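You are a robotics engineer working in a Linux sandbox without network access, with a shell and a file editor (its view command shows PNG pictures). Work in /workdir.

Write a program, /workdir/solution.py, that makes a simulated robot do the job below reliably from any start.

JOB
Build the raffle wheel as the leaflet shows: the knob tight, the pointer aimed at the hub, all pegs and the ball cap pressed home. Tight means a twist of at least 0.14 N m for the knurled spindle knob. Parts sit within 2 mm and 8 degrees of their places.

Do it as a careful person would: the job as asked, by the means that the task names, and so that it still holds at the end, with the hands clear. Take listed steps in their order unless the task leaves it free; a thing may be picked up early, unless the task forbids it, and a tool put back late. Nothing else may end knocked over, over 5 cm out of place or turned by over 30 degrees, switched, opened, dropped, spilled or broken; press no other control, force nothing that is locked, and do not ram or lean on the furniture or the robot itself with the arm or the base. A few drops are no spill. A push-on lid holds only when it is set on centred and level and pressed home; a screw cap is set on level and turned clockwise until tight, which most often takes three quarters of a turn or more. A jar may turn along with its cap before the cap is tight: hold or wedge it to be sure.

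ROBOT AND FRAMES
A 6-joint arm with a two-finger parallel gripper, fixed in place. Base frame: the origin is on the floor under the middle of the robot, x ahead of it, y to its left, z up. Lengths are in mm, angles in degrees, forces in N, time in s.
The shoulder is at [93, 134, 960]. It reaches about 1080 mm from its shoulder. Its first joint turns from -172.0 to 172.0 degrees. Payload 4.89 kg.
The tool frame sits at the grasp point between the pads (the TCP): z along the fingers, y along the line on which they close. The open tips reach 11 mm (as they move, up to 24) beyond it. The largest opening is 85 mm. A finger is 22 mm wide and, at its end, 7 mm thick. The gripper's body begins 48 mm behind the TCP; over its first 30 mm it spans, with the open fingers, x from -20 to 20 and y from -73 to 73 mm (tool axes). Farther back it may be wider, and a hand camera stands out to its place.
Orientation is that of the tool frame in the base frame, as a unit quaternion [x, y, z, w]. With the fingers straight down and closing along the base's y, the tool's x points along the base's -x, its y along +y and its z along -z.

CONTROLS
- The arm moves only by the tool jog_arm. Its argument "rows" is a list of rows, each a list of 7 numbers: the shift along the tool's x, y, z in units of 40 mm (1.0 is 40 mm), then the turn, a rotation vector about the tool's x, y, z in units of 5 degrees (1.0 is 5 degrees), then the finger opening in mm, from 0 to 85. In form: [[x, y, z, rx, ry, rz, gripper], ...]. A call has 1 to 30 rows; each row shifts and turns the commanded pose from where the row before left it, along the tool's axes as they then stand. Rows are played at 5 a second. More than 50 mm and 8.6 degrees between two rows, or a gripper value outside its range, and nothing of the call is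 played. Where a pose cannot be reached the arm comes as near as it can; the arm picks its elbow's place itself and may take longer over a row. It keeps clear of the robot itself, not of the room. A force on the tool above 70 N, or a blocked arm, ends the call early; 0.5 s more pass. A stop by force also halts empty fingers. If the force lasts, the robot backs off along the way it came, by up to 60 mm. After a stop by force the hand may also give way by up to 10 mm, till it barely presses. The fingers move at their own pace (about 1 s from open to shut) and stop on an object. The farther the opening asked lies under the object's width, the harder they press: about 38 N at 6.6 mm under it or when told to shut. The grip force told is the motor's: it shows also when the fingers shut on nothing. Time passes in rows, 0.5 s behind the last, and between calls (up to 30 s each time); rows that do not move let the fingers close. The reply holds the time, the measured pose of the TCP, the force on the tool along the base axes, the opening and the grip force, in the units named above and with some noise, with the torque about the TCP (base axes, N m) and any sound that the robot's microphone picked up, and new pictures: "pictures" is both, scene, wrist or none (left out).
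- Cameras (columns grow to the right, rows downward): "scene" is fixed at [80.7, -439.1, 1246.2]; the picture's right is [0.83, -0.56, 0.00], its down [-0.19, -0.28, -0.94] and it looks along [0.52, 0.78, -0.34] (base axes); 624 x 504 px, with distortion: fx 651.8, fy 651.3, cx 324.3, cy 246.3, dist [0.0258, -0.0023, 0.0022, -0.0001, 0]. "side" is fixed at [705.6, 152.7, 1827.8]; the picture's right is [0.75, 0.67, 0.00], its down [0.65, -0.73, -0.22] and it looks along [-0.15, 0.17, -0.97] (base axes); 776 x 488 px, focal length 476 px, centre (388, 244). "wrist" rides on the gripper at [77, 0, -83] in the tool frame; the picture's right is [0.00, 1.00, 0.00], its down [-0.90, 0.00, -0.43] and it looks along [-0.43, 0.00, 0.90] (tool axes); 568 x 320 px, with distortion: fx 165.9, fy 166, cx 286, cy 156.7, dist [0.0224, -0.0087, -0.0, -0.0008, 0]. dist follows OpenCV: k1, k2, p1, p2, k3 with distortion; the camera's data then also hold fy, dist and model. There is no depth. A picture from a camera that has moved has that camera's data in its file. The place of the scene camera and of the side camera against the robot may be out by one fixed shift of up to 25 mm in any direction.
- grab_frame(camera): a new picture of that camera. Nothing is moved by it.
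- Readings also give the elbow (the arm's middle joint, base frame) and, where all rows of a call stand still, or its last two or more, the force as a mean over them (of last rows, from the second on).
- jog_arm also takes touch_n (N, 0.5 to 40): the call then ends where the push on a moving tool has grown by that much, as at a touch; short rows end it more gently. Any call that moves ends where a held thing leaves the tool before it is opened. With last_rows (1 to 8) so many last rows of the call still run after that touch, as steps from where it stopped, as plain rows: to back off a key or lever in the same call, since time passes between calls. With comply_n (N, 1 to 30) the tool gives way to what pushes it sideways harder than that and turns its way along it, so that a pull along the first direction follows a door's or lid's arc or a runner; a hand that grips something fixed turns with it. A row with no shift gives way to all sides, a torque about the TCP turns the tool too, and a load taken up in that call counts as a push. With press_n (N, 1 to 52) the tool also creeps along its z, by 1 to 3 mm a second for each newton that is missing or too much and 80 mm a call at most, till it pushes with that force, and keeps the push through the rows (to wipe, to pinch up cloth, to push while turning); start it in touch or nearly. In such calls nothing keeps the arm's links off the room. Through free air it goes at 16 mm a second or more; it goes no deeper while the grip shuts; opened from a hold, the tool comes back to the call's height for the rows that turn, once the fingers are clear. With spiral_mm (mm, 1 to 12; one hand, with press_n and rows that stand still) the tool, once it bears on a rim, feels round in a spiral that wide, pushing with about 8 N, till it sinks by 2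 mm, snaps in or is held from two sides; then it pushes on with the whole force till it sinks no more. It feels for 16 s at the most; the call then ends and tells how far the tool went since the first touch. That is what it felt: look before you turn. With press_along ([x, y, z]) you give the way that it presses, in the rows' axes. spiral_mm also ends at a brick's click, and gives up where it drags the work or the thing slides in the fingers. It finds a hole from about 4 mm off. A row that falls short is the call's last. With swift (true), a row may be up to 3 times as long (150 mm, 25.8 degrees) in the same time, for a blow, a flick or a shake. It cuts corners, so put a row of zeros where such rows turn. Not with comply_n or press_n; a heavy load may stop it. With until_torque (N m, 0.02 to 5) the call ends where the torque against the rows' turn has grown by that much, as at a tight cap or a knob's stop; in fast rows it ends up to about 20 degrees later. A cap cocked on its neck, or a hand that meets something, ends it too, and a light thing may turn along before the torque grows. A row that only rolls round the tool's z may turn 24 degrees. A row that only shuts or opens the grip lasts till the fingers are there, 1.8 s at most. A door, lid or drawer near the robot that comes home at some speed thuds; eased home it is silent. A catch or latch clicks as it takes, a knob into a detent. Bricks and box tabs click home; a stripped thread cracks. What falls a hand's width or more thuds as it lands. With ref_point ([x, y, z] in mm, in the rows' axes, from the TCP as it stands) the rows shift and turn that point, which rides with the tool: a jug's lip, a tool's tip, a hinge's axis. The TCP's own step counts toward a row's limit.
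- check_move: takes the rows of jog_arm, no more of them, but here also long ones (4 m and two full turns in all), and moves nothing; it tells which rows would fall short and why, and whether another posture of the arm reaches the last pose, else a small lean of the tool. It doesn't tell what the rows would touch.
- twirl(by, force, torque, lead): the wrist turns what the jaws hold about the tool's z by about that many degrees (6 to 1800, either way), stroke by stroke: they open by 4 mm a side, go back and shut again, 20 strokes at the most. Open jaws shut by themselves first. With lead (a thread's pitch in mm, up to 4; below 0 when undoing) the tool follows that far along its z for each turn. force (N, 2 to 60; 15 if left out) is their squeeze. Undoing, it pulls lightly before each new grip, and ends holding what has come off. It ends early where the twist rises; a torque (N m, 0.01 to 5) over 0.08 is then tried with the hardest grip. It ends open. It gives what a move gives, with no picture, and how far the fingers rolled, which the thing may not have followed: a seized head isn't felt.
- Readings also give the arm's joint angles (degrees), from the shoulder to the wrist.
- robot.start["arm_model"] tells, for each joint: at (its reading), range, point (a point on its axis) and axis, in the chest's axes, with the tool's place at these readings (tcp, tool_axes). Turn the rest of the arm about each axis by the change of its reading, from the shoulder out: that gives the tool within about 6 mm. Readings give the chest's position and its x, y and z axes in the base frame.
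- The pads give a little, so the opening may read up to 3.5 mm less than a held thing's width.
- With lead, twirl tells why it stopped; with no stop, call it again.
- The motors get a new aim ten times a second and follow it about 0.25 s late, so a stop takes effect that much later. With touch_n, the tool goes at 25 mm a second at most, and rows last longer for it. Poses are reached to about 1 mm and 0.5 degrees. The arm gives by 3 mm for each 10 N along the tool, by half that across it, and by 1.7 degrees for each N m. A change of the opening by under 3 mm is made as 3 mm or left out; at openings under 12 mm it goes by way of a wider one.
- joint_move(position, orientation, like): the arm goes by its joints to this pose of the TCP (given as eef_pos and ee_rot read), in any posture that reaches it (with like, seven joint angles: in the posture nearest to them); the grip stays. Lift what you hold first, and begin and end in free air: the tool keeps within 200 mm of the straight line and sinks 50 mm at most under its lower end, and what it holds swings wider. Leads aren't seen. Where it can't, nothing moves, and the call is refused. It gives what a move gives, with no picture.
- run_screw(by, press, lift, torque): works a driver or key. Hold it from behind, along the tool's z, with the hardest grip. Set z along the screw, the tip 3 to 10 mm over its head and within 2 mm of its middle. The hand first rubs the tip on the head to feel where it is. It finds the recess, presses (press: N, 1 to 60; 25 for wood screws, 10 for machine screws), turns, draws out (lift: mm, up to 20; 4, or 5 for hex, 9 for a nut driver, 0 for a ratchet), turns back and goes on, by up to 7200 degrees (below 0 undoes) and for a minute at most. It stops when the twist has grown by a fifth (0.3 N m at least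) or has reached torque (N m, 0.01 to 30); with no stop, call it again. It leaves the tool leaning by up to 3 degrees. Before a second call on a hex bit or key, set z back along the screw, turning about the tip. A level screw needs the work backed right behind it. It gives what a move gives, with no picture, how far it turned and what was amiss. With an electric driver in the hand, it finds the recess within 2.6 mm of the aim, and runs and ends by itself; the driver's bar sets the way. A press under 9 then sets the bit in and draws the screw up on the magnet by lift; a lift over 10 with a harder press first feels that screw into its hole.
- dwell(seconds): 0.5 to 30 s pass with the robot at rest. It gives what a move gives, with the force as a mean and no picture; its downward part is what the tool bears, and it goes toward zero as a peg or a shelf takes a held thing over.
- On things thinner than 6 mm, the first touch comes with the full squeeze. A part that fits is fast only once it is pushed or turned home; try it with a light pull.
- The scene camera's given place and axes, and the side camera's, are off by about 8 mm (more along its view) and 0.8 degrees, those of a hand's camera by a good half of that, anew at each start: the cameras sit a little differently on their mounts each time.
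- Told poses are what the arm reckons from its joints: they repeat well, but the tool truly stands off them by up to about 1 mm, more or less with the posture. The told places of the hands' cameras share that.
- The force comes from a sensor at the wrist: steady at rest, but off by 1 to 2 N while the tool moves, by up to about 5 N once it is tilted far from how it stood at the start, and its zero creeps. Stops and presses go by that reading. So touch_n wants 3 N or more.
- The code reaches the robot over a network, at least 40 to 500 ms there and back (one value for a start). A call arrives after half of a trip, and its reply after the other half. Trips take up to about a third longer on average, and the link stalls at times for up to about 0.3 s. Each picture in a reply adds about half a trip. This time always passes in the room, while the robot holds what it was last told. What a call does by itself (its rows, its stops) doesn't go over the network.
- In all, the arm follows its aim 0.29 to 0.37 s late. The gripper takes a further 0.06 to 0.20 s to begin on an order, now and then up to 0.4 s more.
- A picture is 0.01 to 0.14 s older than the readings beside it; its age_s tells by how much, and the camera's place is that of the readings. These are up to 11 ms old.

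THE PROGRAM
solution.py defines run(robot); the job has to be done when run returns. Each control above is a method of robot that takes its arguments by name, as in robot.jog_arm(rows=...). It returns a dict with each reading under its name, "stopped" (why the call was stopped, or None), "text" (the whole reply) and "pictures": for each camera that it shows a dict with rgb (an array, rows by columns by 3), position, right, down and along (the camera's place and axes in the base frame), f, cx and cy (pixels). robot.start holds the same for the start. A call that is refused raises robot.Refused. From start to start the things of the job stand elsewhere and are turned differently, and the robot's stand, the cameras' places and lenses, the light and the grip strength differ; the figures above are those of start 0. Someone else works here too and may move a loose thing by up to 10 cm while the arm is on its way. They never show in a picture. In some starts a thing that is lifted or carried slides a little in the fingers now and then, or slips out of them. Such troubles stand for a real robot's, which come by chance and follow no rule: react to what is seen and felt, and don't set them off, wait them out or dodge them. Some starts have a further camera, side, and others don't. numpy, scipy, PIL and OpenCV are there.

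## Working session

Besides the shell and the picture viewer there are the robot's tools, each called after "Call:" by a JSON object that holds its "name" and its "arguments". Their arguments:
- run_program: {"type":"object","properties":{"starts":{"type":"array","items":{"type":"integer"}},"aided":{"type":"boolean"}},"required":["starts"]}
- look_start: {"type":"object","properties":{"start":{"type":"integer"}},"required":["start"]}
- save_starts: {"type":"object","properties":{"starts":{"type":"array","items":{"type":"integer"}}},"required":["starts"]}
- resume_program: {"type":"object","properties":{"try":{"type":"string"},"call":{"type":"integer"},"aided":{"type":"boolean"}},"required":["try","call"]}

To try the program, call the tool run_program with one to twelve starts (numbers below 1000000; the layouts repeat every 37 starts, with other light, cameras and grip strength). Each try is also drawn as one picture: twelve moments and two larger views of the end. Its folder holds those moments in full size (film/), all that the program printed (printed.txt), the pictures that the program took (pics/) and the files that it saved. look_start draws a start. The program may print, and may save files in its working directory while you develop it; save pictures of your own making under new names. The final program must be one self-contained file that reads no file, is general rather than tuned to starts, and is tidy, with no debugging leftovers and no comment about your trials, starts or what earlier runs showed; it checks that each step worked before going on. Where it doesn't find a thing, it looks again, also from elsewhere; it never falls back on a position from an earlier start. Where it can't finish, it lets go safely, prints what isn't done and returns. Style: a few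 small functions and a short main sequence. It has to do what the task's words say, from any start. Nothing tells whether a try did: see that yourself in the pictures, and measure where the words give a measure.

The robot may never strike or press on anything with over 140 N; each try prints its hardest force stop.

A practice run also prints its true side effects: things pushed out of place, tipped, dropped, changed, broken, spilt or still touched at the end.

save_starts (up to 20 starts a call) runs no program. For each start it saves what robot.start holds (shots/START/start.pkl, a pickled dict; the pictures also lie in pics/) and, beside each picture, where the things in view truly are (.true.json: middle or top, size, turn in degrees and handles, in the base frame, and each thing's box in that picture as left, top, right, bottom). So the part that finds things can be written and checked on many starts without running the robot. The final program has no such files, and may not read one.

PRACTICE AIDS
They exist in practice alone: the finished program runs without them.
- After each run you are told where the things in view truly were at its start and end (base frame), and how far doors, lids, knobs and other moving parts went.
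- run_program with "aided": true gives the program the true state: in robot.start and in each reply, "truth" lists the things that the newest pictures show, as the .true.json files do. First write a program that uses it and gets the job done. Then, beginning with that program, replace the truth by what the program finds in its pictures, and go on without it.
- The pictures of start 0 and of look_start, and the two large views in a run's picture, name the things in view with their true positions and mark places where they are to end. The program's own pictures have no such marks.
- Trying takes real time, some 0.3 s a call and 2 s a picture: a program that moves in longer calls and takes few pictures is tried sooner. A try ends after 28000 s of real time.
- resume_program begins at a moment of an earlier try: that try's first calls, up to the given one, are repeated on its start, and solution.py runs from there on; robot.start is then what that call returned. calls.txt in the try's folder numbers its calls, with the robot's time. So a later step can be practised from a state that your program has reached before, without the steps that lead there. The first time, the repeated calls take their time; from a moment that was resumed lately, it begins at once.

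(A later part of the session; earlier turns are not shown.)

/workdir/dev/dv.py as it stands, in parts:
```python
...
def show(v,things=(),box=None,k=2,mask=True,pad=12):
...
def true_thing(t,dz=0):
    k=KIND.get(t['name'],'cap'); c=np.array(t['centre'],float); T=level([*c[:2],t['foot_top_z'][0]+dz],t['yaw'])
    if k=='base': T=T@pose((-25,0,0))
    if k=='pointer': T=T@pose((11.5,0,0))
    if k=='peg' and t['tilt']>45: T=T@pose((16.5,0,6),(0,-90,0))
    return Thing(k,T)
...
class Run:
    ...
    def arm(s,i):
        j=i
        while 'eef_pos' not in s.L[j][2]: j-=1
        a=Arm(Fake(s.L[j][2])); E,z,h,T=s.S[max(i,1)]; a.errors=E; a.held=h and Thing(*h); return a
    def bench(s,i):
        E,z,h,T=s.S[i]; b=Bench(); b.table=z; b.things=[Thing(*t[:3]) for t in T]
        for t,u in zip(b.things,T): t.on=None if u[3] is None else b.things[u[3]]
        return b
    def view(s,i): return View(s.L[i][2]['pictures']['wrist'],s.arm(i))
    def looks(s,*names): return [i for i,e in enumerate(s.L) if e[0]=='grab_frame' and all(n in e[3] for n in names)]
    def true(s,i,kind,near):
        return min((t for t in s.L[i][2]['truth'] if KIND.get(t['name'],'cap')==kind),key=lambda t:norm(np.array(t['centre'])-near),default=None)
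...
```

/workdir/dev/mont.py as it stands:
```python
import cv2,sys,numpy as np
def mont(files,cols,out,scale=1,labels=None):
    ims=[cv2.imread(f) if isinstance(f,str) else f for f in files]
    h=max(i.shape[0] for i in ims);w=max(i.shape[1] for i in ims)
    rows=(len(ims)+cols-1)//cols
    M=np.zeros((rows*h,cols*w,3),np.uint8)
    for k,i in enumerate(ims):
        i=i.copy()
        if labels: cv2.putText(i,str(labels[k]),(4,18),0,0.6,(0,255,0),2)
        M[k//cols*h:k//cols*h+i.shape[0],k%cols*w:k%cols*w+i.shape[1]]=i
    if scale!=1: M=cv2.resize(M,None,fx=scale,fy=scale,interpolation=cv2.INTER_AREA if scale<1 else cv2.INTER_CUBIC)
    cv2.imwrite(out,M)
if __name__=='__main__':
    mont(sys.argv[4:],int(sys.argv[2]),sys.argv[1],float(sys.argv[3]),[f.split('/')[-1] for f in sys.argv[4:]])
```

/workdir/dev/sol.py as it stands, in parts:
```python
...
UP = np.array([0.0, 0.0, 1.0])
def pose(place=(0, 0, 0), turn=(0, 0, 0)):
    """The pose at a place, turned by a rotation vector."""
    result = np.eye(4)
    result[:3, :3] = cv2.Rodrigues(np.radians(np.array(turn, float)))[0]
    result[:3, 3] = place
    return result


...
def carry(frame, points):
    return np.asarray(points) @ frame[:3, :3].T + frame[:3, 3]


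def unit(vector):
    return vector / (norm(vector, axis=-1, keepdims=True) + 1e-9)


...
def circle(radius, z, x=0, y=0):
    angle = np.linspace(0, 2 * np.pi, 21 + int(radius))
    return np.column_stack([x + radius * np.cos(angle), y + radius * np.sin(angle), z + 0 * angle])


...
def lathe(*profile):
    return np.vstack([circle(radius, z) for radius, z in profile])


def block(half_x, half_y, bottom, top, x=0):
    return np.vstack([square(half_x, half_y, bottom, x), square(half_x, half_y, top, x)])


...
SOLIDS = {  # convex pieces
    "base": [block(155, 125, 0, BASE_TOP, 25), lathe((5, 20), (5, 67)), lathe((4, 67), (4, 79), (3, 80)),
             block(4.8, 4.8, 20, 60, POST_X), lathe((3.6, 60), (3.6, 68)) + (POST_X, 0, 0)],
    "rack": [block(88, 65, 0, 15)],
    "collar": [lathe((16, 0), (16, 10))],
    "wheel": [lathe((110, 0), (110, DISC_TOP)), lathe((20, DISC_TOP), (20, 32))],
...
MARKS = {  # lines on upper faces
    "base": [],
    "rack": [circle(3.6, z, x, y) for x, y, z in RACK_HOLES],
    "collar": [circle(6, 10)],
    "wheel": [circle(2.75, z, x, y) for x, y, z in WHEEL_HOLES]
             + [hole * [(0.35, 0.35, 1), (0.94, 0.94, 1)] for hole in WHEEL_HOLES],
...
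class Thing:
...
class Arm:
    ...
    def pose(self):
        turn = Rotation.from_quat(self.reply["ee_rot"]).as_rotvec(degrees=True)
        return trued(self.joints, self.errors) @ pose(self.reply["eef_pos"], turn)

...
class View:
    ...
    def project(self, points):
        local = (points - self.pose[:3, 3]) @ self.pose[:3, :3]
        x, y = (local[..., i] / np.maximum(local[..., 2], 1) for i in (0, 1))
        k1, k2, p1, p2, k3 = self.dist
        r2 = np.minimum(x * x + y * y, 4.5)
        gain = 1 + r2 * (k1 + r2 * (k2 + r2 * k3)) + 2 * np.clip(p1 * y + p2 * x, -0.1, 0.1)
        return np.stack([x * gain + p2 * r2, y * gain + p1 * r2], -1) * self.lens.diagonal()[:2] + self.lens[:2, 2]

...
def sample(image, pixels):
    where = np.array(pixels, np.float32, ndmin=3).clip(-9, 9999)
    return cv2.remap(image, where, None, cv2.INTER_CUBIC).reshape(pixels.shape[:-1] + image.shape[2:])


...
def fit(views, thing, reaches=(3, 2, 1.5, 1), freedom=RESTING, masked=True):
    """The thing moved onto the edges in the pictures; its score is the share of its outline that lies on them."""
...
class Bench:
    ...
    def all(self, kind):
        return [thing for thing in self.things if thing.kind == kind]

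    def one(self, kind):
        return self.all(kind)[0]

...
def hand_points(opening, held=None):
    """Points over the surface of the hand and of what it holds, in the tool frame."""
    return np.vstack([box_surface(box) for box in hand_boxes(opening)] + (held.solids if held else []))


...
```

View /tmp/a.png

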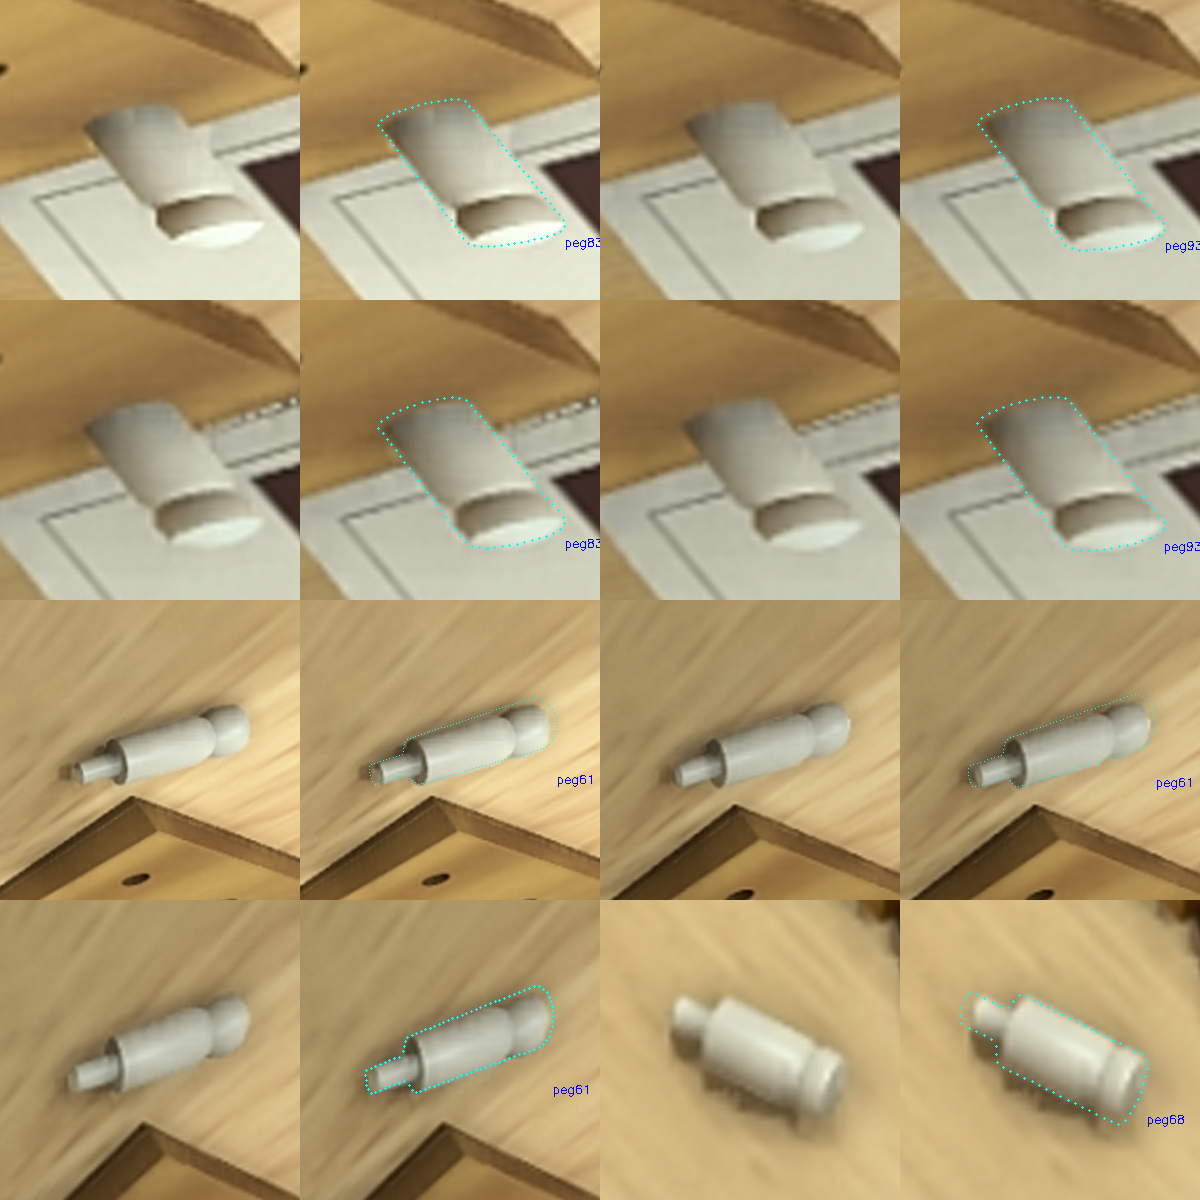

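```bash
cd /workdir && cat >> dev/dv.py <<'EOF'
def profile(v,T,r,z0,z1,k=12,step=2,gamma=1):
    "picture laid on the plane through T's z axis that faces the camera"
    z=T[:3,2]; x=unit(np.cross(z,T[:3,3]-v.pose[:3,3])); Z,X=np.meshgrid(np.arange(z1,z0,-1/k),np.arange(-r,r,1/k),indexing='ij')
    im=sample(v.rgb,v.project(T[:3,3]+Z[...,None]*z+X[...,None]*x)).clip(0,255); im=np.ascontiguousarray((255*(im/255)**gamma).astype(np.uint8)[...,::-1])
    for h in range(int(np.ceil(z0/step))*step,z1,step):
        y=int((z1-h)*k); cv2.putText(im,str(h),(0,y+4),0,.38,(255,0,0))
        for u in range(-int(r/step)*step+step,r,step): im[y-1:y+1,int((u+r)*k)-1:int((u+r)*k)+1]=(255,0,0) if u else (0,0,255)
    return im
EOF
cat > /tmp/q.py <<'EOF'
import sys; sys.path.insert(0,'dev')
from dv import *
R=Run(13,100); ims=[]; C=[]; D=[]
for i in R.looks():
    if i<240 or i+1 not in R.S: continue
    v=R.view(i); b=R.bench(i+1)
    for p in b.all('peg'):
        d=p.middle-v.pose[:3,3]; side=abs(unit(d)@p.pose[:3,2]); uv=v.project(np.vstack(p.solids))
        if side<.45 and sample(v.clear,uv).min()>.9: C.append((-np.ptp(uv,axis=0).max(),i,p,v))
    T=b.one('base').pose@pose((150,0,0)); uv=v.project(carry(T,[(0,0,40),(0,0,68)]))
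    if sample(v.clear,uv).min()>.9: D.append((-norm(uv[0]-uv[1]),i,T,v))
C.sort(key=lambda c:c[0]); D.sort(key=lambda c:c[0])
for lying in (False,True):
  for c in [c for c in C if c[2].lying==lying][:3:2]: ims.append(profile(c[3],fit([c[3]],c[2]).pose,11,-3,37,14)); print(c[1],norm(c[2].middle-c[3].pose[:3,3]))
for c in D[:2]: ims.append(profile(c[3],c[2],11,34,74,14,gamma=.6))
mont(ims,6,'/tmp/a.png',1)
EOF
python /tmp/q.py
```

```text
250 238.45573157161732
245 243.91983940874118
250 124.03926485744496
243 166.38024936119047
```

View /tmp/a.png

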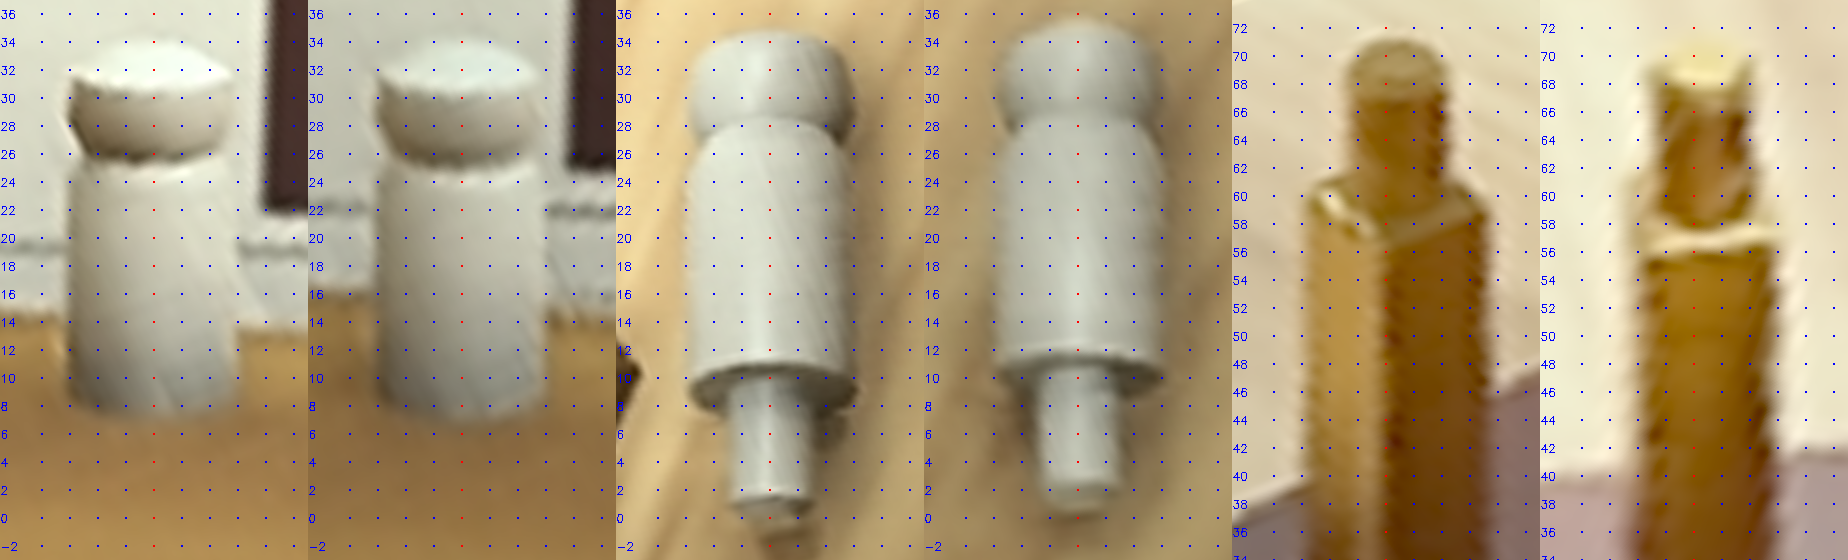

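```bash
cd /workdir
cat > /tmp/q.py <<'EOF'
import sys; sys.path.insert(0,'dev')
from dv import *
def tr(R,rng,kind):
    for i in rng:
        e=R.L[i]
        if e[0]=='grab_frame': continue
        a=R.arm(i); t=R.true(i,kind,0); b=true_thing(R.true(i,'base',0)); w=e[2]['width']
        low=carry(a.pose,hand_points(w))[:,2].min()
        print(i,e[3][-3:-1],'tip z %.1f'%low,'w',w,e[2]['force'],t['centre'],t['foot_top_z'],t['tilt'],b.pose[:2,3].round(1),(e[2]['stopped'] or '')[:60],e[2].get('heard',''))
R=Run(13,102); tr(R,range(129,133),'washer'); tr(R,range(176,191),'washer')
R=Run(13,103); tr(R,range(119,129),'washer')
R=Run(13,104); tr(R,range(208,218),'washer'); tr(R,[80,81,88,89,91,93,95,97,99,101,103,105,107,111],'collar')
EOF
python /tmp/q.py | tr -d "'" | sed 's/\.0\b//g'
```

```text
129 [reach_for, follow] tip z 758.2 w 42.3 [0.9, 0.1, 0.9] [689, -67, 752] [750, 755] 0 [579.  215.3]  
130 [lower, follow] tip z 752.7 w 42.3 [0.9, -0.5, 0.7] [689, -67, 752] [750, 755] 0 [579.  215.3]  
131 [pick_up, fingers] tip z 754.1 w 0 [0.3, -1, 1.5] [698, -61, 752] [750, 755] 0 [579.  215.3] stopped in row 1: the held thing left the tool; the commande 
132 [let_go, fingers] tip z 756 w 42 [0.4, -0.1, 0.7] [703, -57, 752] [750, 755] 0 [579.  215.3]  
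176 [reach_for, follow] tip z 758.8 w 42 [-0.4, -0.2, 0.5] [703, -57, 752] [750, 755] 0 [579.  215.3]  
177 [lower, follow] tip z 751.7 w 42 [0.1, -0.3, 0] [703, -57, 752] [750, 755] 0 [579.  215.3]  
178 [pick_up, fingers] tip z 750.4 w 29.7 [0.1, -0.3, 0.3] [703, -57, 753] [750, 755] 0 [579.  215.3]  
179 [shift, follow] tip z 766.4 w 29.7 [-0.2, 0.5, -0.9] [703, -57, 768] [766, 771] 0 [579.  215.3]  
181 [travel, follow] tip z 845.4 w 29.7 [0.4, 0, -0.8] [594, 189, 847] [845, 850] 0 [579.  215.3]  
183 [travel, follow] tip z 836.7 w 29.7 [0.5, -0.5, -1.1] [580, 214, 839] [836, 841] 0 [579.  215.3]  
185 [feel_home, follow] tip z 834.8 w 29.7 [0.2, -0.5, -1.4] [581, 214, 837] [834, 839] 0 [579.  215.3]  
186 [lower, follow] tip z 817.6 w 29.7 [-0.2, -0.3, -1.6] [579, 215, 819] [816, 822] 1 [579.  215.3] stopped in row 9: the force on the tool changed by as much a 
187 [feel_home, follow] tip z 821.7 w 29.7 [0.6, 0.6, -1.5] [580, 215, 824] [821, 826] 1 [579.  215.3]  
188 [lower, follow] tip z 817.5 w 29.7 [-0.1, 0.9, -1.1] [579, 215, 819] [816, 823] 2 [579.  215.3] stopped in row 4: the force on the tool changed by as much a 
189 [feel_home, follow] tip z 821.9 w 29.7 [-2.3, 0, -1.1] [580, 215, 824] [821, 827] 2 [579.  215.3]  
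190 [lower, follow] tip z 818.7 w 16.4 [-1.8, -7.7, 1] [579, 217, 818] [813, 823] 10 [579.  216.3] stopped in row 4: the force on the tool changed by as much a 
119 [lower, follow] tip z 752.6 w 42.4 [1.8, -1.1, 1.5] [948, 513, 752] [750, 755] 0 [421. 367.]  
120 [pick_up, fingers] tip z 751.2 w 30 [1.5, -1.2, 1.6] [948, 513, 753] [750, 755] 0 [421. 367.]  
121 [shift, follow] tip z 766.5 w 30 [1.6, -0.4, 1.2] [948, 513, 768] [765, 771] 0 [421. 367.]  
123 [travel, follow] tip z 843.7 w 30 [1.5, -1.1, 1.7] [409, 339, 845] [843, 848] 0 [421. 367.]  
125 [travel, follow] tip z 837.8 w 30 [1.6, -0.9, 1.8] [420, 366, 839] [837, 842] 0 [421. 367.]  
127 [feel_home, follow] tip z 835.5 w 30 [1.4, -0.9, 1.3] [418, 366, 837] [835, 840] 0 [421. 367.]  
128 [lower, follow] tip z 817.2 w 7.2 [-0.1, -0.7, 2.5] [420, 367, 815] [813, 818] 0 [421. 367.] stopped in row 9: the force on the tool changed by as much a 
208 [lower, follow] tip z 753.8 w 42.5 [-1.6, 0.1, 1] [558, 471, 752] [750, 755] 0 [327. 538.]  
209 [pick_up, fingers] tip z 751.8 w 29.5 [-1.3, 0.2, 1.1] [559, 470, 753] [750, 755] 0 [327. 538.]  
210 [shift, follow] tip z 767.8 w 29.5 [-1, 0, 0.6] [558, 471, 769] [766, 771] 0 [327. 538.]  
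212 [travel, follow] tip z 845.6 w 29.5 [-1.6, 0.1, 1.1] [350, 516, 847] [844, 849] 0 [327. 538.]  
214 [travel, follow] tip z 837.8 w 29.5 [-1.6, 0.1, 0.7] [329, 537, 839] [836, 841] 1 [327. 538.]  
216 [feel_home, follow] tip z 835.6 w 29.5 [-1.1, 0.2, 1] [328, 536, 837] [834, 840] 0 [327. 538.]  
217 [lower, follow] tip z 828.3 w 0 [-1.1, 0.2, 1.3] [327, 538, 815] [813, 818] 0 [327. 538.] stopped in row 6: the held thing left the tool; the commande 
80 [lower, follow] tip z 753.2 w 44.5 [0.3, 0, -0.1] [829, 395, 755] [750, 760] 0 [325. 540.]  
81 [pick_up, fingers] tip z 751.9 w 32 [0, 0.4, 0.2] [829, 396, 755] [750, 760] 0 [325. 540.]  
88 [feel_home, follow] tip z 835.6 w 32 [-0.1, 0.1, -0.7] [327, 540, 839] [834, 844] 0 [325. 540.]  
89 [lower, follow] tip z 829.5 w 32 [-0.6, 0.3, -0.5] [327, 540, 833] [828, 838] 0 [325. 540.] stopped in row 5: the force on the tool changed by as much a 
91 [lower, follow] tip z 830 w 32 [-1.2, -0.4, 0.4] [328, 540, 834] [828, 839] 1 [325. 540.] stopped in row 3: the force on the tool changed by as much a 
93 [lower, follow] tip z 819.3 w 32 [-0.5, 0.7, -0.3] [327, 539, 823] [816, 829] 4 [325. 540.] stopped in row 9: the force on the tool changed by as much a 
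95 [lower, follow] tip z 818.6 w 32 [-0.9, 0.3, -0.1] [326, 540, 822] [816, 829] 5 [325. 540.] stopped in row 4: the force on the tool changed by as much a 
97 [lower, follow] tip z 818.7 w 32 [-0.6, 0.6, 0.6] [327, 540, 822] [816, 829] 6 [325. 540.] stopped in row 4: the force on the tool changed by as much a 
99 [lower, follow] tip z 818.4 w 32 [-1, 0.4, 0.5] [326, 540, 822] [815, 829] 6 [325. 540.] stopped in row 5: the force on the tool changed by as much a 
101 [lower, follow] tip z 818.9 w 32 [-4.3, 2, -0.6] [327, 540, 822] [815, 829] 7 [325. 540.] stopped in row 4: the force on the tool changed by as much a 
103 [lower, follow] tip z 817.7 w 32 [-3.8, 1, -1.6] [327, 540, 821] [813, 829] 11 [326. 540.] stopped in row 5: the force on the tool changed by as much a 
105 [lower, follow] tip z 818.9 w 32 [-2.4, 3.2, -1] [327, 540, 822] [815, 830] 10 [326. 540.] stopped in row 4: the force on the tool changed by as much a 
107 [lower, follow] tip z 813.7 w 32 [0, 0.8, 0.2] [327, 540, 817] [810, 825] 10 [326. 540.] stopped in row 6: the force on the tool changed by as much a 
111 [lower, follow] tip z 813 w 32 [0.1, -0.1, 0.7] [326, 540, 817] [809, 824] 9 [326. 540.] stopped in row 7: the force on the tool changed by as much a 
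```

```bash
cd /workdir
cat > /tmp/q.py <<'EOF'
import sys; sys.path.insert(0,'dev')
from dv import *
SOLIDS['spindle']=[lathe((4,67),(4,79),(3,80))]; MARKS['spindle']=[circle(3,80)]
SOLIDS['post']=[block(4.8,4.8,45,59.5),lathe((3.6,59.5),(3.6,69))]; 
ims=[]
for n in (100,102,103,104):
    R=Run(13,n); k=0; row=[]
    for i in R.looks('build_in'):
        if i+1 not in R.S or 'vantage' in R.L[i][3] or 'feel_home' in R.L[i+1][3] or R.arm(i).held.kind=='peg': continue
        v=R.view(i); b=R.bench(i+1); t=Thing('spindle',b.one('base').pose); k+=1
        if k>3: break
        f=fit([v],t,(3,2,1.5,1),(5,5,.01,.01,.01,.01),masked=False); tb=true_thing(R.true(i,'base',0))
        print(n,i,R.arm(i).held.kind,(t.pose-tb.pose)[:2,3],(f.pose-tb.pose)[:2,3],round(f.score,2))
        c=v.project(carry(t.pose,UP*78)); row+=[show(v,T,box=[*(c-14),*(c+14)],k=8,mask=False) for T in ([],[f])]
    i=R.looks('views_round','survey')[0]; v=R.view(i); t=Thing('post',R.bench(R.looks('reach_for')[0]).one('base').pose@pose((150,0,0))); c=v.project(carry(t.pose,UP*60)); f=fit([v],t,(3,2,1.5,1),(5,5,.01,.01,.01,.01),masked=False)
    ims+=row+[show(v,T,box=[*(c-14),*(c+14)],k=8,mask=False) for T in ([],[f])]
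mont(ims,8,'/tmp/a.png',1)
EOF
python /tmp/q.py
```

```text
100 85 collar [-0.8  -0.92] [0.02 0.18] 0.77
100 104 wheel [-0.91  1.29] [-0.06  0.15] 0.76
100 133 washer [-0.53  1.32] [0.3  0.48] 0.56
102 85 collar [ 0.2  -2.01] [-0.03 -1.87] 0.78
102 106 wheel [ 0.74 -0.61] [ 0.09 -1.07] 0.8
102 182 washer [ 1.79 -0.66] [-0.41 -0.29] 0.66
103 84 collar [-0.09 -1.41] [-0.51  0.01] 0.73
103 107 wheel [ 0.49 -0.42] [ 0.33 -0.48] 0.73
103 124 washer [-1.98 -1.67] [-0.58 -1.  ] 0.68
104 85 collar [ 2.14 -0.88] [ 1.7  -0.66] 0.69
104 167 collar [ 1.88 -1.38] [ 0.62 -0.09] 0.66
104 194 wheel [ 0.84 -1.13] [0.15 0.27] 0.57
```

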